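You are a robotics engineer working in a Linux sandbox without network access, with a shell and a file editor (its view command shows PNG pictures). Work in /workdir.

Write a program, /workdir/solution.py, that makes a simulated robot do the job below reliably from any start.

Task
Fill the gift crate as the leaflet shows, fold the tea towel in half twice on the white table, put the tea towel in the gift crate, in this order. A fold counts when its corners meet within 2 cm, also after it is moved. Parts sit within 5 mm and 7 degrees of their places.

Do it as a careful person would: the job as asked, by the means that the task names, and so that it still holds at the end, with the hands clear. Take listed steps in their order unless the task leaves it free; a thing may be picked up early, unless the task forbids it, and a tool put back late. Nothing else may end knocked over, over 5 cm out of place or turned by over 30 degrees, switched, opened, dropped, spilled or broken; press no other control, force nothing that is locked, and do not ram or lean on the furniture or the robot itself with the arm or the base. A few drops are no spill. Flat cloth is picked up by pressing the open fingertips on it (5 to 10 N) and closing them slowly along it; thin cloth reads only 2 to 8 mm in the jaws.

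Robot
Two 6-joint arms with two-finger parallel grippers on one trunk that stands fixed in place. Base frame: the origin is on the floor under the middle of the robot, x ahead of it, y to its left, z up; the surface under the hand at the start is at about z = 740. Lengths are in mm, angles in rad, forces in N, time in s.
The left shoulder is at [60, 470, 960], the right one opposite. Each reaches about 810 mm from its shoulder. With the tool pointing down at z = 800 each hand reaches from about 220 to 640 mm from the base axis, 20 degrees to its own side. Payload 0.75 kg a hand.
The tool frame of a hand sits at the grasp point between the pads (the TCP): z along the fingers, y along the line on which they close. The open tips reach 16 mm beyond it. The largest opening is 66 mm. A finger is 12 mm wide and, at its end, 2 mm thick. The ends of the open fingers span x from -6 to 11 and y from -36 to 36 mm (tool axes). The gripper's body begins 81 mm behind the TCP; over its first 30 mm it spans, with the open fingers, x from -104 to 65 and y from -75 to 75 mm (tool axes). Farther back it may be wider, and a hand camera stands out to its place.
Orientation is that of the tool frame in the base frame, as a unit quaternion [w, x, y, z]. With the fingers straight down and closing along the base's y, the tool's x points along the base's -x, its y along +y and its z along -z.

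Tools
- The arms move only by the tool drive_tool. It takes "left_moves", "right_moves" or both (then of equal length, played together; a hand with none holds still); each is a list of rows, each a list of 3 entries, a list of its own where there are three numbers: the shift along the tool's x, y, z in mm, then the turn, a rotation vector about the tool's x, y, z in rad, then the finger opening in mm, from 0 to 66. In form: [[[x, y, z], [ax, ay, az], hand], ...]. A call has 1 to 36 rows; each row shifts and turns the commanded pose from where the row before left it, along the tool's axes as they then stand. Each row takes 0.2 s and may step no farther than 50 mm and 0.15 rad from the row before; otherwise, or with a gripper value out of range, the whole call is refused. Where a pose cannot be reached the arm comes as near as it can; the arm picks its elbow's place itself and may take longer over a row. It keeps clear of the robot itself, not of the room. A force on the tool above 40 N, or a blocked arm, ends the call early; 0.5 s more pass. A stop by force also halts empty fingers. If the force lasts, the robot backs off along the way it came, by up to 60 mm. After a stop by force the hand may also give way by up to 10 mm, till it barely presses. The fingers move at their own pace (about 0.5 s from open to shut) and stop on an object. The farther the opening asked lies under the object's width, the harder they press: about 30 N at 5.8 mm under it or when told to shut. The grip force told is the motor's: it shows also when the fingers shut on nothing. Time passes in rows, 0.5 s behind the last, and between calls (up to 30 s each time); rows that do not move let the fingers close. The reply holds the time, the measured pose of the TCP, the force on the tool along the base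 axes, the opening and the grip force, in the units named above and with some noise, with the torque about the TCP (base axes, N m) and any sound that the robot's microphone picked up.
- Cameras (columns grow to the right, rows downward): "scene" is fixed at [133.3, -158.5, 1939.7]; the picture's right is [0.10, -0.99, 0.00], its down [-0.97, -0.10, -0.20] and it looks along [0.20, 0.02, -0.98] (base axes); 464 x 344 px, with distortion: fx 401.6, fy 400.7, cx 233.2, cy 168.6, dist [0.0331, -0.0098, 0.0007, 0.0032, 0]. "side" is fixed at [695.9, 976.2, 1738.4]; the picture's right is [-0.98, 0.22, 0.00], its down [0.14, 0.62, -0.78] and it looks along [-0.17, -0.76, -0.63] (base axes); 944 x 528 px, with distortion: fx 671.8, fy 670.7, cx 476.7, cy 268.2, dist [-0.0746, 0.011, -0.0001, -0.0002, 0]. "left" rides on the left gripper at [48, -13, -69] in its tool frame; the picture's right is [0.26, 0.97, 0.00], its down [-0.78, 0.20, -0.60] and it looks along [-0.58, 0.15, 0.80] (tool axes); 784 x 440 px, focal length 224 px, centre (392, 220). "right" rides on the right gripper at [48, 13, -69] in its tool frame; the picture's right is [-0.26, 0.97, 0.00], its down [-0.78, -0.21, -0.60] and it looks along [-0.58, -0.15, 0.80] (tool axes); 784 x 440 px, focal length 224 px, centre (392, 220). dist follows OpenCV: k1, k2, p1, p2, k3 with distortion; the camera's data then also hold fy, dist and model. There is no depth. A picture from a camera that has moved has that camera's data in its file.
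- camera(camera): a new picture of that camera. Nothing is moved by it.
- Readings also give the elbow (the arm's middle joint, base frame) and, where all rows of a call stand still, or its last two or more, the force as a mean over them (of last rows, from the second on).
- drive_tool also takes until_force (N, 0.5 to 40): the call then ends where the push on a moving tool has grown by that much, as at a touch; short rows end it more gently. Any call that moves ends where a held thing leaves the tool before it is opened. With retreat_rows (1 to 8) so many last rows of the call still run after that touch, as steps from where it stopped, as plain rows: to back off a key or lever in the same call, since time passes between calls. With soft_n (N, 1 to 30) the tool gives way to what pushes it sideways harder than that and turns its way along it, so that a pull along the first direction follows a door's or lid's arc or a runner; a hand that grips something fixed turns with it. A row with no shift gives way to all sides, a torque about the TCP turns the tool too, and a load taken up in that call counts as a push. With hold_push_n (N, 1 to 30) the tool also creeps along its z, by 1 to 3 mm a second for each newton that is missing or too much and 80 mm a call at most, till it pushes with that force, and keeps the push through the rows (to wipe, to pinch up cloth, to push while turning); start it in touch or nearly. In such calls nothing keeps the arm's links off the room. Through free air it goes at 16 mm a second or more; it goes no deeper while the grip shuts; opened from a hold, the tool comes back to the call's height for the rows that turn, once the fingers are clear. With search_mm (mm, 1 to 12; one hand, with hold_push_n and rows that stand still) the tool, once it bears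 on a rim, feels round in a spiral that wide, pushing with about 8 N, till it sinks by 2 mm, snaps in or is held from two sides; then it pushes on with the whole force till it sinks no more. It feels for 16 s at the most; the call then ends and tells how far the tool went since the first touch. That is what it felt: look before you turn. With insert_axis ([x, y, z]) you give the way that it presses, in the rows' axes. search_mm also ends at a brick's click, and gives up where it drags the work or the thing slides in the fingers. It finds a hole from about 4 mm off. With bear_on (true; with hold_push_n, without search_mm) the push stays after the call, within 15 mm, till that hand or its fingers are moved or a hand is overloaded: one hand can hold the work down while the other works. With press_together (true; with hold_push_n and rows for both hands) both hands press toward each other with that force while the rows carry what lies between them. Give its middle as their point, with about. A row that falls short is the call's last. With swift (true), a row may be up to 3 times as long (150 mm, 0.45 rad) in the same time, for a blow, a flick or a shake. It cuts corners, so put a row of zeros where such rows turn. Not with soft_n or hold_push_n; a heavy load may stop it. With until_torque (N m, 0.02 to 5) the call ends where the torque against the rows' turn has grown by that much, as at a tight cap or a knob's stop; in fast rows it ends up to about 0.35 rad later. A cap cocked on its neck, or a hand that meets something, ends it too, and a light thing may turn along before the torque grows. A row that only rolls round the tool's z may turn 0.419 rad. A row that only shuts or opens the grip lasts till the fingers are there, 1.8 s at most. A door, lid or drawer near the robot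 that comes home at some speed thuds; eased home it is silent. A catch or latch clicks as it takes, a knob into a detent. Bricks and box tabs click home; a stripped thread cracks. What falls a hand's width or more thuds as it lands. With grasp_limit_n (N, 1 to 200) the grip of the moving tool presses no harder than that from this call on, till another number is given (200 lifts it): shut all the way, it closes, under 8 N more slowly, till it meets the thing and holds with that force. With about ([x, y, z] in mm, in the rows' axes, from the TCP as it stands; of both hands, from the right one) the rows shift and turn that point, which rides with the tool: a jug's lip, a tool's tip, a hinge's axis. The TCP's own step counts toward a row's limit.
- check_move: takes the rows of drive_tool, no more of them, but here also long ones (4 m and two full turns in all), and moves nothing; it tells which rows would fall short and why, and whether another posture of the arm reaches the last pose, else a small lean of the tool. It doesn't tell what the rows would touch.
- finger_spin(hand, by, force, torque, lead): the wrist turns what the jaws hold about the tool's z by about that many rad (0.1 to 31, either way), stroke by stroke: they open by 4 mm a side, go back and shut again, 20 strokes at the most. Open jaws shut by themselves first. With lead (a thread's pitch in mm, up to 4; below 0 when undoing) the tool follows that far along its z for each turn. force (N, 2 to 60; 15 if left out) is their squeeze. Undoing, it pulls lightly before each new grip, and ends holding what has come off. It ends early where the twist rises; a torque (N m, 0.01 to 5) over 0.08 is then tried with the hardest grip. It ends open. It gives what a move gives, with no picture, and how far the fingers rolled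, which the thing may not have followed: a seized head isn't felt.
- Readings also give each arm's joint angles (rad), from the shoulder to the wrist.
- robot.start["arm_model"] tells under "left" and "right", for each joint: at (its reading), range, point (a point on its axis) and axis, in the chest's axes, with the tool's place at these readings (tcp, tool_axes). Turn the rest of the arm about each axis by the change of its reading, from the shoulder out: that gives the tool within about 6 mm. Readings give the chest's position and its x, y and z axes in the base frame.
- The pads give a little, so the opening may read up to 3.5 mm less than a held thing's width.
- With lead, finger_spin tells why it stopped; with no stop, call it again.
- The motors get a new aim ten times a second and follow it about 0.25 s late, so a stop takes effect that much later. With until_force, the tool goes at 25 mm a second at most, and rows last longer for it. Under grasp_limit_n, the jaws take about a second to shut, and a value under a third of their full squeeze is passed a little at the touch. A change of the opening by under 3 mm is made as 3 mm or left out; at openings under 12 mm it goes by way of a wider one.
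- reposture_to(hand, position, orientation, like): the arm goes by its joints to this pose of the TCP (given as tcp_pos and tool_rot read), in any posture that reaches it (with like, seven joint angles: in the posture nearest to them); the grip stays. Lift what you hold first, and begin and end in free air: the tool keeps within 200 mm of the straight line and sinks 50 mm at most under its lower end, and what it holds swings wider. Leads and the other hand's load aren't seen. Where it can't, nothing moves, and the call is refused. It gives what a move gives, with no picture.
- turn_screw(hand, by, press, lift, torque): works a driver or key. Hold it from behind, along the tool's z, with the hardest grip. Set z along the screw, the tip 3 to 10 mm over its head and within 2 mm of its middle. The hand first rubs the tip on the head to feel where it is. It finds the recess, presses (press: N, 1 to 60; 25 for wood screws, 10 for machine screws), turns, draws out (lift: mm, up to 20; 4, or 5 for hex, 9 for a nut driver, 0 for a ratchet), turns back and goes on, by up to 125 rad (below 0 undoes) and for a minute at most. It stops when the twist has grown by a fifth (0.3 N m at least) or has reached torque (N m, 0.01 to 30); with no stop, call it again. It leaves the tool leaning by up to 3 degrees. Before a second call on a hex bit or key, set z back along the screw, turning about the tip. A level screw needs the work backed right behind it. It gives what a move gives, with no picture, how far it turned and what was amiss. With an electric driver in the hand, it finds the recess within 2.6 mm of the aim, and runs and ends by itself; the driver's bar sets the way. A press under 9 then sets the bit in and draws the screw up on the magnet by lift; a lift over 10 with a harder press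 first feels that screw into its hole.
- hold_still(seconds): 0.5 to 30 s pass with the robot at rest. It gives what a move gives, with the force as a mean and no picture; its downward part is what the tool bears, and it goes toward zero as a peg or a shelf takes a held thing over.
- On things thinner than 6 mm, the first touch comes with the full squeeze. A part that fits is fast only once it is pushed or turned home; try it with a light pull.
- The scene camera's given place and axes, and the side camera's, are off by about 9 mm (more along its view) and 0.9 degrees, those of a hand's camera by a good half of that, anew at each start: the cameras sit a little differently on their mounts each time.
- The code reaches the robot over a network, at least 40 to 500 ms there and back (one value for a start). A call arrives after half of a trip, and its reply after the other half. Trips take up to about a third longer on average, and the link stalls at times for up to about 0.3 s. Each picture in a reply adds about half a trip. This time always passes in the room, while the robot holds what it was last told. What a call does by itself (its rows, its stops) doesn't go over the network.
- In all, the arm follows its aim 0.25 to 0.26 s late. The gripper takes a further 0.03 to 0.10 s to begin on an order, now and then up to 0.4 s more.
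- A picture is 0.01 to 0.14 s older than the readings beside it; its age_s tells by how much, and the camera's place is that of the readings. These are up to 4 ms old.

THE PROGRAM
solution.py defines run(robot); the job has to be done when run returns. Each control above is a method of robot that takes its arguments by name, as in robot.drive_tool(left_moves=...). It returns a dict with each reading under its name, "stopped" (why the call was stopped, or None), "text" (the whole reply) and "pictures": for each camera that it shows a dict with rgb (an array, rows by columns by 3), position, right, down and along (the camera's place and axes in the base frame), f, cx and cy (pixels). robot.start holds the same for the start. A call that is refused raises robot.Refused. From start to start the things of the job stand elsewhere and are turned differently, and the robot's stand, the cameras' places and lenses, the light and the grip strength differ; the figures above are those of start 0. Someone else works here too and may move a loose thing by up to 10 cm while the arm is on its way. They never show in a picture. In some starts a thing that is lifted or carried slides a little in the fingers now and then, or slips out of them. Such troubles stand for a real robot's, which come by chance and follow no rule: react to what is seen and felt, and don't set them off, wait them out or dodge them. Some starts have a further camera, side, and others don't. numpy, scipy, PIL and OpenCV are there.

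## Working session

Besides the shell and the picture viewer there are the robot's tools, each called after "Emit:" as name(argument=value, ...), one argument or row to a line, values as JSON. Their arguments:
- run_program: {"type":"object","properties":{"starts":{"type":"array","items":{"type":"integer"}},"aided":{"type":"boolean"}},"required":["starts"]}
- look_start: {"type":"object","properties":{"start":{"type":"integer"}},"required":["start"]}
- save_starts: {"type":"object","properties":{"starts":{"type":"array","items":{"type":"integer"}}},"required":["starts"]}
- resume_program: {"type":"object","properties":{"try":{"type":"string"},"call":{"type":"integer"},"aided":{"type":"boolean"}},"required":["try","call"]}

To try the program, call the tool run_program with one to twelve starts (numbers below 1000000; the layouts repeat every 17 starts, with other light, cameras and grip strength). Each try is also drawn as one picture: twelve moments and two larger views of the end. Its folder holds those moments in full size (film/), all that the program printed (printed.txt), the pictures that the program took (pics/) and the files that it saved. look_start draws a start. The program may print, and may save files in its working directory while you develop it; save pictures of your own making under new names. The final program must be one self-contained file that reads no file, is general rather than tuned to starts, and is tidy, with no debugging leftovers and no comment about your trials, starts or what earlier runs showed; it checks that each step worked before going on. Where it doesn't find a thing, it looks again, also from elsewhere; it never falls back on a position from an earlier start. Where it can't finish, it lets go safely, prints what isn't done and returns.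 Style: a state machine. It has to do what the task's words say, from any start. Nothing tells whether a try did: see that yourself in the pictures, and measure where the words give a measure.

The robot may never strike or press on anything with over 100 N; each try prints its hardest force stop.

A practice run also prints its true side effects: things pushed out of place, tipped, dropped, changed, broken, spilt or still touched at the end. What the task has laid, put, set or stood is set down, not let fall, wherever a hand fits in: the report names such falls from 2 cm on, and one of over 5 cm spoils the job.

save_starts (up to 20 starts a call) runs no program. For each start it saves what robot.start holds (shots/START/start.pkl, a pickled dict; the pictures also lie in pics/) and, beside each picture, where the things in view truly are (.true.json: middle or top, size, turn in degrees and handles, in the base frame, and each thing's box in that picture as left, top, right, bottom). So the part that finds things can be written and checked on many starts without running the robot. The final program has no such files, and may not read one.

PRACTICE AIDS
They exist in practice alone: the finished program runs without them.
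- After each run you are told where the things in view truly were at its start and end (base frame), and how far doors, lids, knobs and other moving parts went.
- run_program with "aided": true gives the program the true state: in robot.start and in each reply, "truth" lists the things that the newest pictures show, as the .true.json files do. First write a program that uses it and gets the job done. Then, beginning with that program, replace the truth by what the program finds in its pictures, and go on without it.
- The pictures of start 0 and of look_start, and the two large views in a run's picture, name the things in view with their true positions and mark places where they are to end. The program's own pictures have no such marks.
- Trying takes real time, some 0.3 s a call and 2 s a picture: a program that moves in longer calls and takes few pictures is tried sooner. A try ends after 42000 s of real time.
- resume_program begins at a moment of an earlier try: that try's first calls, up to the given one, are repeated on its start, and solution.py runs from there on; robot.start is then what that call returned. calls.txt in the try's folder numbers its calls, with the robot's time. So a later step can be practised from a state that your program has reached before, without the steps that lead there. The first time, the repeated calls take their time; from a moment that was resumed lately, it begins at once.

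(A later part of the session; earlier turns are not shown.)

```bash
cd /workdir; sed -n '/def second_fold/,/def entry/p' tmp/src_050b/i_towel.py; for r in runs/050*; do awk -v r=${r##*start} '/VARIANT/{v=$4" "$5" "$6} /F2 bite|F2 set|F2 opened|patted|FOLDED/{ if (v ~ / 0 0$/) print r, $0}' $r/dbg.txt | sed -E 's/\[ *-?[0-9]+\. +-?[0-9]+\. +-?[0-9]+\. *\] ?//g' | grep -v "left (" | cut -c1-120; done
```

```text
    def second_fold(self):
        """Draw the towel nearer, which shows how much of it the fingers have taken in, and fold it away from the robot."""
        self.draw(self.over(-30, 30), step=12, steady=0.4)
        dbg('F2 low', [round(norm((c.tip - tips(a))[:2])) for a, c in zip(self.bench.arms, self.far_corners())], stack())  # DEV
        self.draw(self.over(-75, 110), step=14, steady=0.4)
        self.corners = self.far_corners()
        for arm, corner in zip(self.bench.arms, self.corners):
            pinch = mirrored(self.pinches[arm])
            bite = np.clip(252 - norm((corner.tip - tips(arm))[:2]), 22, 55)
            self.pinches[arm] = pinch._replace(point=pinch.point - (bite + pinch.point @ pinch.away) * pinch.away)
            dbg('F2 bite', bite)  # DEV
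        self.draw(self.over(110, 105), self.over(48, 58), step=14, steady=0.4)
        self.fold((TOWEL_WIDTH / 2, TOWEL_LENGTH / 2), self.unroll)
        return State.TAKE_FOLDED

    def entry(self):
138 [733 1064s] F2 bite 44.51
138 [733 1064s] F2 bite 37.44
138 [741 1073s] F2 set L2 (-6, -1, 5) L3 (-42, -5, 25) L4 (-48, -13, 7) max 50
138 [743 1076s] F2 opened L2 (-6, 0, 1) L3 (-1, -6, 8) L4 (-7, 0, 12) max 13
138 [747 1085s]   patted 0.0 0.0 L2 (-5, 1, 1) L3 (0, -5, 6) L4 (-7, 1, 12) max 13
138 [750 1092s]   patted 0.0 0.0 L2 (-6, 1, 0) L3 (-1, -3, 5) L4 (-7, 3, 11) max 13
138 [752 1096s] FOLDED [153. 221.] L2 (-6, 1, 0) L3 (-1, -3, 5) L4 (-7, 3, 11) max 13
138 [761 1108s] == TAKE_FOLDED
139 [464 609s] F2 bite 37.58
139 [464 609s] F2 bite 37.45
139 [472 616s] F2 set L2 (-12, 3, 0) L3 (-32, -22, 20) L4 (-36, -17, 17) max 43
139 [474 619s] F2 opened L2 (-12, 3, -1) L3 (-7, -14, 0) L4 (-14, 1, 6) max 17
139 [478 628s]   patted 0.0 0.0 L2 (-10, 2, 1) L3 (-5, -13, 0) L4 (7, -5, 0) max 18
139 [481 634s]   patted 0.0 0.0 L2 (-11, 2, 1) L3 (-6, -13, 1) L4 (6, -1, 3) max 17
139 [483 638s] FOLDED [145. 212.] L2 (-11, 2, 1) L3 (-6, -13, 1) L4 (6, -1, 3) max 17
139 [492 650s] == TAKE_FOLDED
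142 [608 1106s] F2 bite 38.94
142 [608 1106s] F2 bite 37.52
142 [616 1116s] F2 set L2 (-7, 1, 7) L3 (-60, -11, 22) L4 (-61, -4, 2) max 64
142 [618 1120s] F2 opened L2 (-7, 3, 11) L3 (-33, -10, 19) L4 (-53, 2, 27) max 59
142 [622 1130s]   patted 0.0 0.0 L2 (-7, 3, 10) L3 (-35, -6, 15) L4 (-43, 4, 25) max 49
142 [625 1138s]   patted 0.0 0.0 L2 (-8, 3, 10) L3 (-36, -5, 12) L4 (-36, 7, 17) max 40
142 [627 1143s] FOLDED [156. 213.] L2 (-8, 3, 10) L3 (-36, -5, 12) L4 (-36, 7, 17) max 40
142 [636 1159s] == TAKE_FOLDED
143 [693 948s] F2 bite 30.68
143 [693 948s] F2 bite 32.4
143 [701 956s] F2 set L2 (1, 0, 2) L3 (-36, -15, 15) L4 (-40, -8, 9) max 42
143 [703 959s] F2 opened L2 (0, 0, 2) L3 (-5, -12, 17) L4 (-11, -6, 18) max 21
143 [707 968s]   patted 0.0 0.0 L2 (1, 0, 2) L3 (-4, -11, 17) L4 (-10, -5, 18) max 21
143 [710 975s]   patted 0.0 0.0 L2 (1, 0, 2) L3 (-2, -11, 16) L4 (-8, -5, 17) max 19
143 [712 978s] FOLDED [150. 215.] L2 (1, 0, 2) L3 (-2, -11, 16) L4 (-8, -5, 17) max 19
143 [721 991s] == TAKE_FOLDED
146 [583 870s] F2 bite 33.39
146 [583 870s] F2 bite 42.91
146 [591 879s] F2 set L2 (-10, 3, -1) L3 (-34, -4, 30) L4 (-39, -13, 25) max 48
146 [593 882s] F2 opened L2 (-11, 4, 0) L3 (-7, -5, 2) L4 (-16, -1, 8) max 17
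146 [597 891s]   patted 0.0 0.0 L2 (-14, 6, 0) L3 (-11, 2, 2) L4 (-10, 2, 4) max 15
146 [600 898s]   patted 0.0 0.0 L2 (-14, 6, -1) L3 (-10, 3, 1) L4 (-10, 3, 3) max 15
146 [602 902s] FOLDED [151. 214.] L2 (-14, 6, -1) L3 (-10, 3, 1) L4 (-10, 3, 3) max 15
146 [611 915s] == TAKE_FOLDED
147 [438 752s] F2 bite 34.63
147 [438 752s] F2 bite 30.6
147 [446 763s] F2 set L2 (-3, -3, 1) L3 (-39, -23, 20) L4 (-31, -14, 14) max 49
147 [448 767s] F2 opened L2 (-3, -3, 1) L3 (9, -11, 11) L4 (-25, 1, 8) max 36
147 [452 777s]   patted 0.0 0.0 L2 (-3, -2, 1) L3 (10, -10, 7) L4 (-25, 6, 8) max 38
147 [455 785s]   patted 0.0 0.0 L2 (-3, -2, 2) L3 (15, -7, 4) L4 (-24, 9, 3) max 42
147 [457 790s] FOLDED [161. 218.] L2 (-3, -2, 2) L3 (15, -7, 4) L4 (-24, 9, 3) max 42
147 [466 806s] == TAKE_FOLDED
```

```bash
cd /workdir; for s in 150 152 154 157 159; do grep "F2 low\|F2 bite\|F2 set\|F2 opened\|patted" runs/051_start$s/dbg.txt | sed -E 's/\[ *-?[0-9]+\. +-?[0-9]+\. +-?[0-9]+\. *\] ?//g' | grep -v "patted.*left (" | cut -c1-120 | sed "s/^/$s /"; done
```

```text
150 [469 670s] F2 low [251, 256] left (5, -2, 1) right (6, 7, 24)
150 [471 672s] F2 bite 46.75
150 [471 672s] F2 bite 42.09
150 [480 681s] F2 set 9.6 L2 (5, -3, 0) L3 (-55, -4, 38) L4 (-62, -16, 18) max 71
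150 [486 686s] F2 set 0.02 L2 (5, -2, 1) L3 (-45, -6, 38) L4 (-53, -15, 17) max 62
150 [488 689s] F2 opened L2 (5, -2, 0) L3 (24, -5, 5) L4 (13, -14, 20) max 27
150 [492 698s]   patted 0.0 0.0 L2 (5, -2, 0) L3 (23, -5, 4) L4 (12, -14, 20) max 27
150 [495 705s]   patted 0.0 0.0 L2 (5, -2, 0) L3 (23, -4, 5) L4 (13, -13, 20) max 27
150 [712 1052s] F2 low [252, 264] left (-8, 6, 7) right (4, -3, 16)
150 [714 1054s] F2 bite 46.34
150 [714 1054s] F2 bite 35.2
150 [723 1063s] F2 set 3.13 L2 (-5, 7, 8) L3 (-37, -14, 45) L4 (-45, -12, 29) max 59
150 [725 1066s] F2 opened L2 (-5, 8, 0) L3 (20, 17, 0) L4 (-6, 2, 10) max 31
150 [729 1075s]   patted 0.0 0.0 L2 (-5, 9, 0) L3 (22, 18, 0) L4 (20, 4, 4) max 28
150 [732 1082s]   patted 0.0 0.0 L2 (-5, 8, 1) L3 (22, 17, 0) L4 (21, 4, 5) max 28
152 [480 945s] F2 low [253, 266] left (0, 7, 2) right (-5, -1, 11)
152 [482 949s] F2 bite 42.89
152 [482 949s] F2 bite 27.75
152 [491 962s] F2 set -1.16 L2 (0, 9, 2) L3 (-42, -11, 25) L4 (-37, -10, 15) max 51
152 [493 966s] F2 opened L2 (-1, 8, 1) L3 (9, 22, 17) L4 (-11, 10, 18) max 29
152 [497 977s]   patted 0.0 0.0 L2 (-1, 9, 1) L3 (8, 23, 17) L4 (0, 16, 15) max 29
152 [500 985s]   patted 0.0 0.0 L2 (-1, 9, 1) L3 (10, 24, 15) L4 (2, 16, 14) max 30
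152 [679 1370s] F2 low [257, 252] left (-5, 5, 4) right (2, 4, 8)
152 [681 1373s] F2 bite 39.75
152 [681 1373s] F2 bite 39.26
152 [690 1386s] F2 set 6.39 L2 (-4, 6, 8) L3 (-39, -20, 34) L4 (-40, -24, 27) max 55
152 [696 1394s] F2 set 1.53 L2 (-3, 7, 8) L3 (-30, -17, 33) L4 (-31, -21, 25) max 47
152 [698 1399s] F2 opened L2 (-3, 7, 3) L3 (22, 10, 0) L4 (3, -1, 14) max 26
152 [702 1409s]   patted 0.0 0.0 L2 (-2, 8, 3) L3 (23, 11, 0) L4 (4, 1, 14) max 25
152 [705 1418s]   patted 0.0 0.0 L2 (-3, 7, 2) L3 (24, 11, 0) L4 (4, 1, 13) max 27
154 [514 836s] F2 low [253, 263] left (-4, 1, 1) right (2, 0, -5)
154 [516 839s] F2 bite 45.09
154 [516 839s] F2 bite 34.02
154 [525 849s] F2 set -0.89 L2 (-4, 2, 1) L3 (-37, -21, 18) L4 (-38, -24, 24) max 50
154 [527 852s] F2 opened L2 (-4, 1, 1) L3 (20, -1, 14) L4 (6, 4, 6) max 27
154 [531 862s]   patted 0.0 0.0 L2 (-4, 2, 1) L3 (20, -1, 14) L4 (7, 5, 5) max 27
154 [534 869s]   patted 0.0 0.0 L2 (-4, 2, 1) L3 (20, -1, 14) L4 (12, 4, 5) max 27
154 [718 1199s] F2 low [258, 259] left (-4, 1, 0) right (12, -3, 27)
154 [720 1202s] F2 bite 42.33
154 [720 1202s] F2 bite 38.86
154 [729 1212s] F2 set 1.36 L2 (-5, 5, 0) L3 (-34, -10, 27) L4 (-47, -9, 0) max 47
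154 [731 1216s] F2 opened L2 (-6, 6, 0) L3 (12, 9, 2) L4 (-10, 2, 20) max 29
154 [735 1226s]   patted 0.0 0.0 L2 (-7, 7, 1) L3 (12, 9, 2) L4 (1, 3, 18) max 20
154 [738 1233s]   patted 0.0 0.0 L2 (-7, 7, 2) L3 (14, 9, 3) L4 (3, 4, 17) max 21
157 [498 755s] F2 low [268, 273] left (3, 3, 2) right (4, -1, 32)
157 [500 757s] F2 bite 29.64
157 [500 757s] F2 bite 22.98
157 [509 767s] F2 set 5.08 L2 (4, 4, 2) L3 (-22, -8, 38) L4 (-31, -14, 13) max 46
157 [515 772s] F2 set 0.57 L2 (4, 4, 1) L3 (-21, -8, 38) L4 (-26, -11, 12) max 46
157 [517 775s] F2 opened L2 (4, 4, 2) L3 (32, 10, 0) L4 (4, 3, 23) max 36
157 [521 784s]   patted 0.0 0.0 L2 (4, 4, 2) L3 (32, 11, 0) L4 (7, 5, 22) max 33
157 [524 791s]   patted 0.0 0.0 L2 (3, 4, 2) L3 (32, 13, 0) L4 (10, 6, 18) max 34
157 [907 1391s] F2 low [256, 256] left (8, 2, 4) right (-9, 31, 12)
157 [909 1393s] F2 bite 40.49
157 [909 1393s] F2 bite 32.64
157 [918 1403s] F2 set -5.24 L2 (8, 2, 4) L3 (-23, -8, 34) L4 (-14, -40, 22) max 50
157 [920 1406s] F2 opened L2 (7, 2, 3) L3 (25, 4, 13) L4 (23, -25, 11) max 35
157 [924 1415s]   patted 0.0 0.0 L2 (7, 3, 3) L3 (26, 5, 10) L4 (24, -23, 9) max 34
157 [927 1422s]   patted 0.0 0.0 L2 (8, 3, 3) L3 (29, 4, 10) L4 (26, -21, 7) max 34
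159 [607 891s] F2 low [268, 269] left (3, 4, 2) right (-3, 12, 10)
159 [609 893s] F2 bite 31.42
159 [609 893s] F2 bite 26.58
159 [618 904s] F2 set 6.92 L2 (5, 6, 2) L3 (-34, -4, 35) L4 (-29, -16, 25) max 52
159 [624 909s] F2 set 1.48 L2 (5, 6, 2) L3 (-29, 2, 37) L4 (-24, -9, 25) max 48
159 [626 912s] F2 opened L2 (4, 6, 1) L3 (34, 14, 0) L4 (24, 6, 12) max 36
159 [630 921s]   patted 0.0 0.0 L2 (4, 7, 1) L3 (34, 16, 0) L4 (24, 9, 10) max 37
159 [633 928s]   patted 0.0 0.0 L2 (4, 7, 1) L3 (34, 16, 0) L4 (28, 10, 5) max 37
159 [1281 2042s] F2 low [263, 263] left (0, -8, 2) right (6, -10, 4)
159 [1283 2044s] F2 bite 32.51
159 [1283 2044s] F2 bite 28.34
159 [1292 2054s] F2 set 2.65 L2 (0, -4, 3) L3 (-32, -22, 30) L4 (-40, -13, 26) max 49
159 [1294 2057s] F2 opened L2 (1, -4, 2) L3 (13, 3, 2) L4 (-10, -8, 29) max 37
159 [1298 2066s]   patted 0.0 0.0 L2 (1, -3, 2) L3 (15, 4, 0) L4 (-4, 3, 18) max 26
159 [1301 2073s]   patted 0.0 0.0 L2 (1, -3, 2) L3 (16, 4, 0) L4 (-5, 6, 14) max 25
```

```bash
cd /workdir && wc -l src/* && ls runs | tail -20
```

```text
   178 src/a_geom.py
   240 src/b_view.py
   216 src/c_arm.py
   210 src/d_rig.py
   247 src/e_models.py
   220 src/f_plan.py
   271 src/g_bench.py
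   479 src/h_fill.py
   736 src/i_towel.py
   106 src/j_job.py
  2903 total
050_start140
050_start141
050_start142
050_start143
050_start144
050_start145
050_start146
050_start147
051_start150
051_start151
051_start152
051_start153
051_start154
051_start155
051_start156
051_start157
051_start158
051_start159
051_start160
051_start161
```

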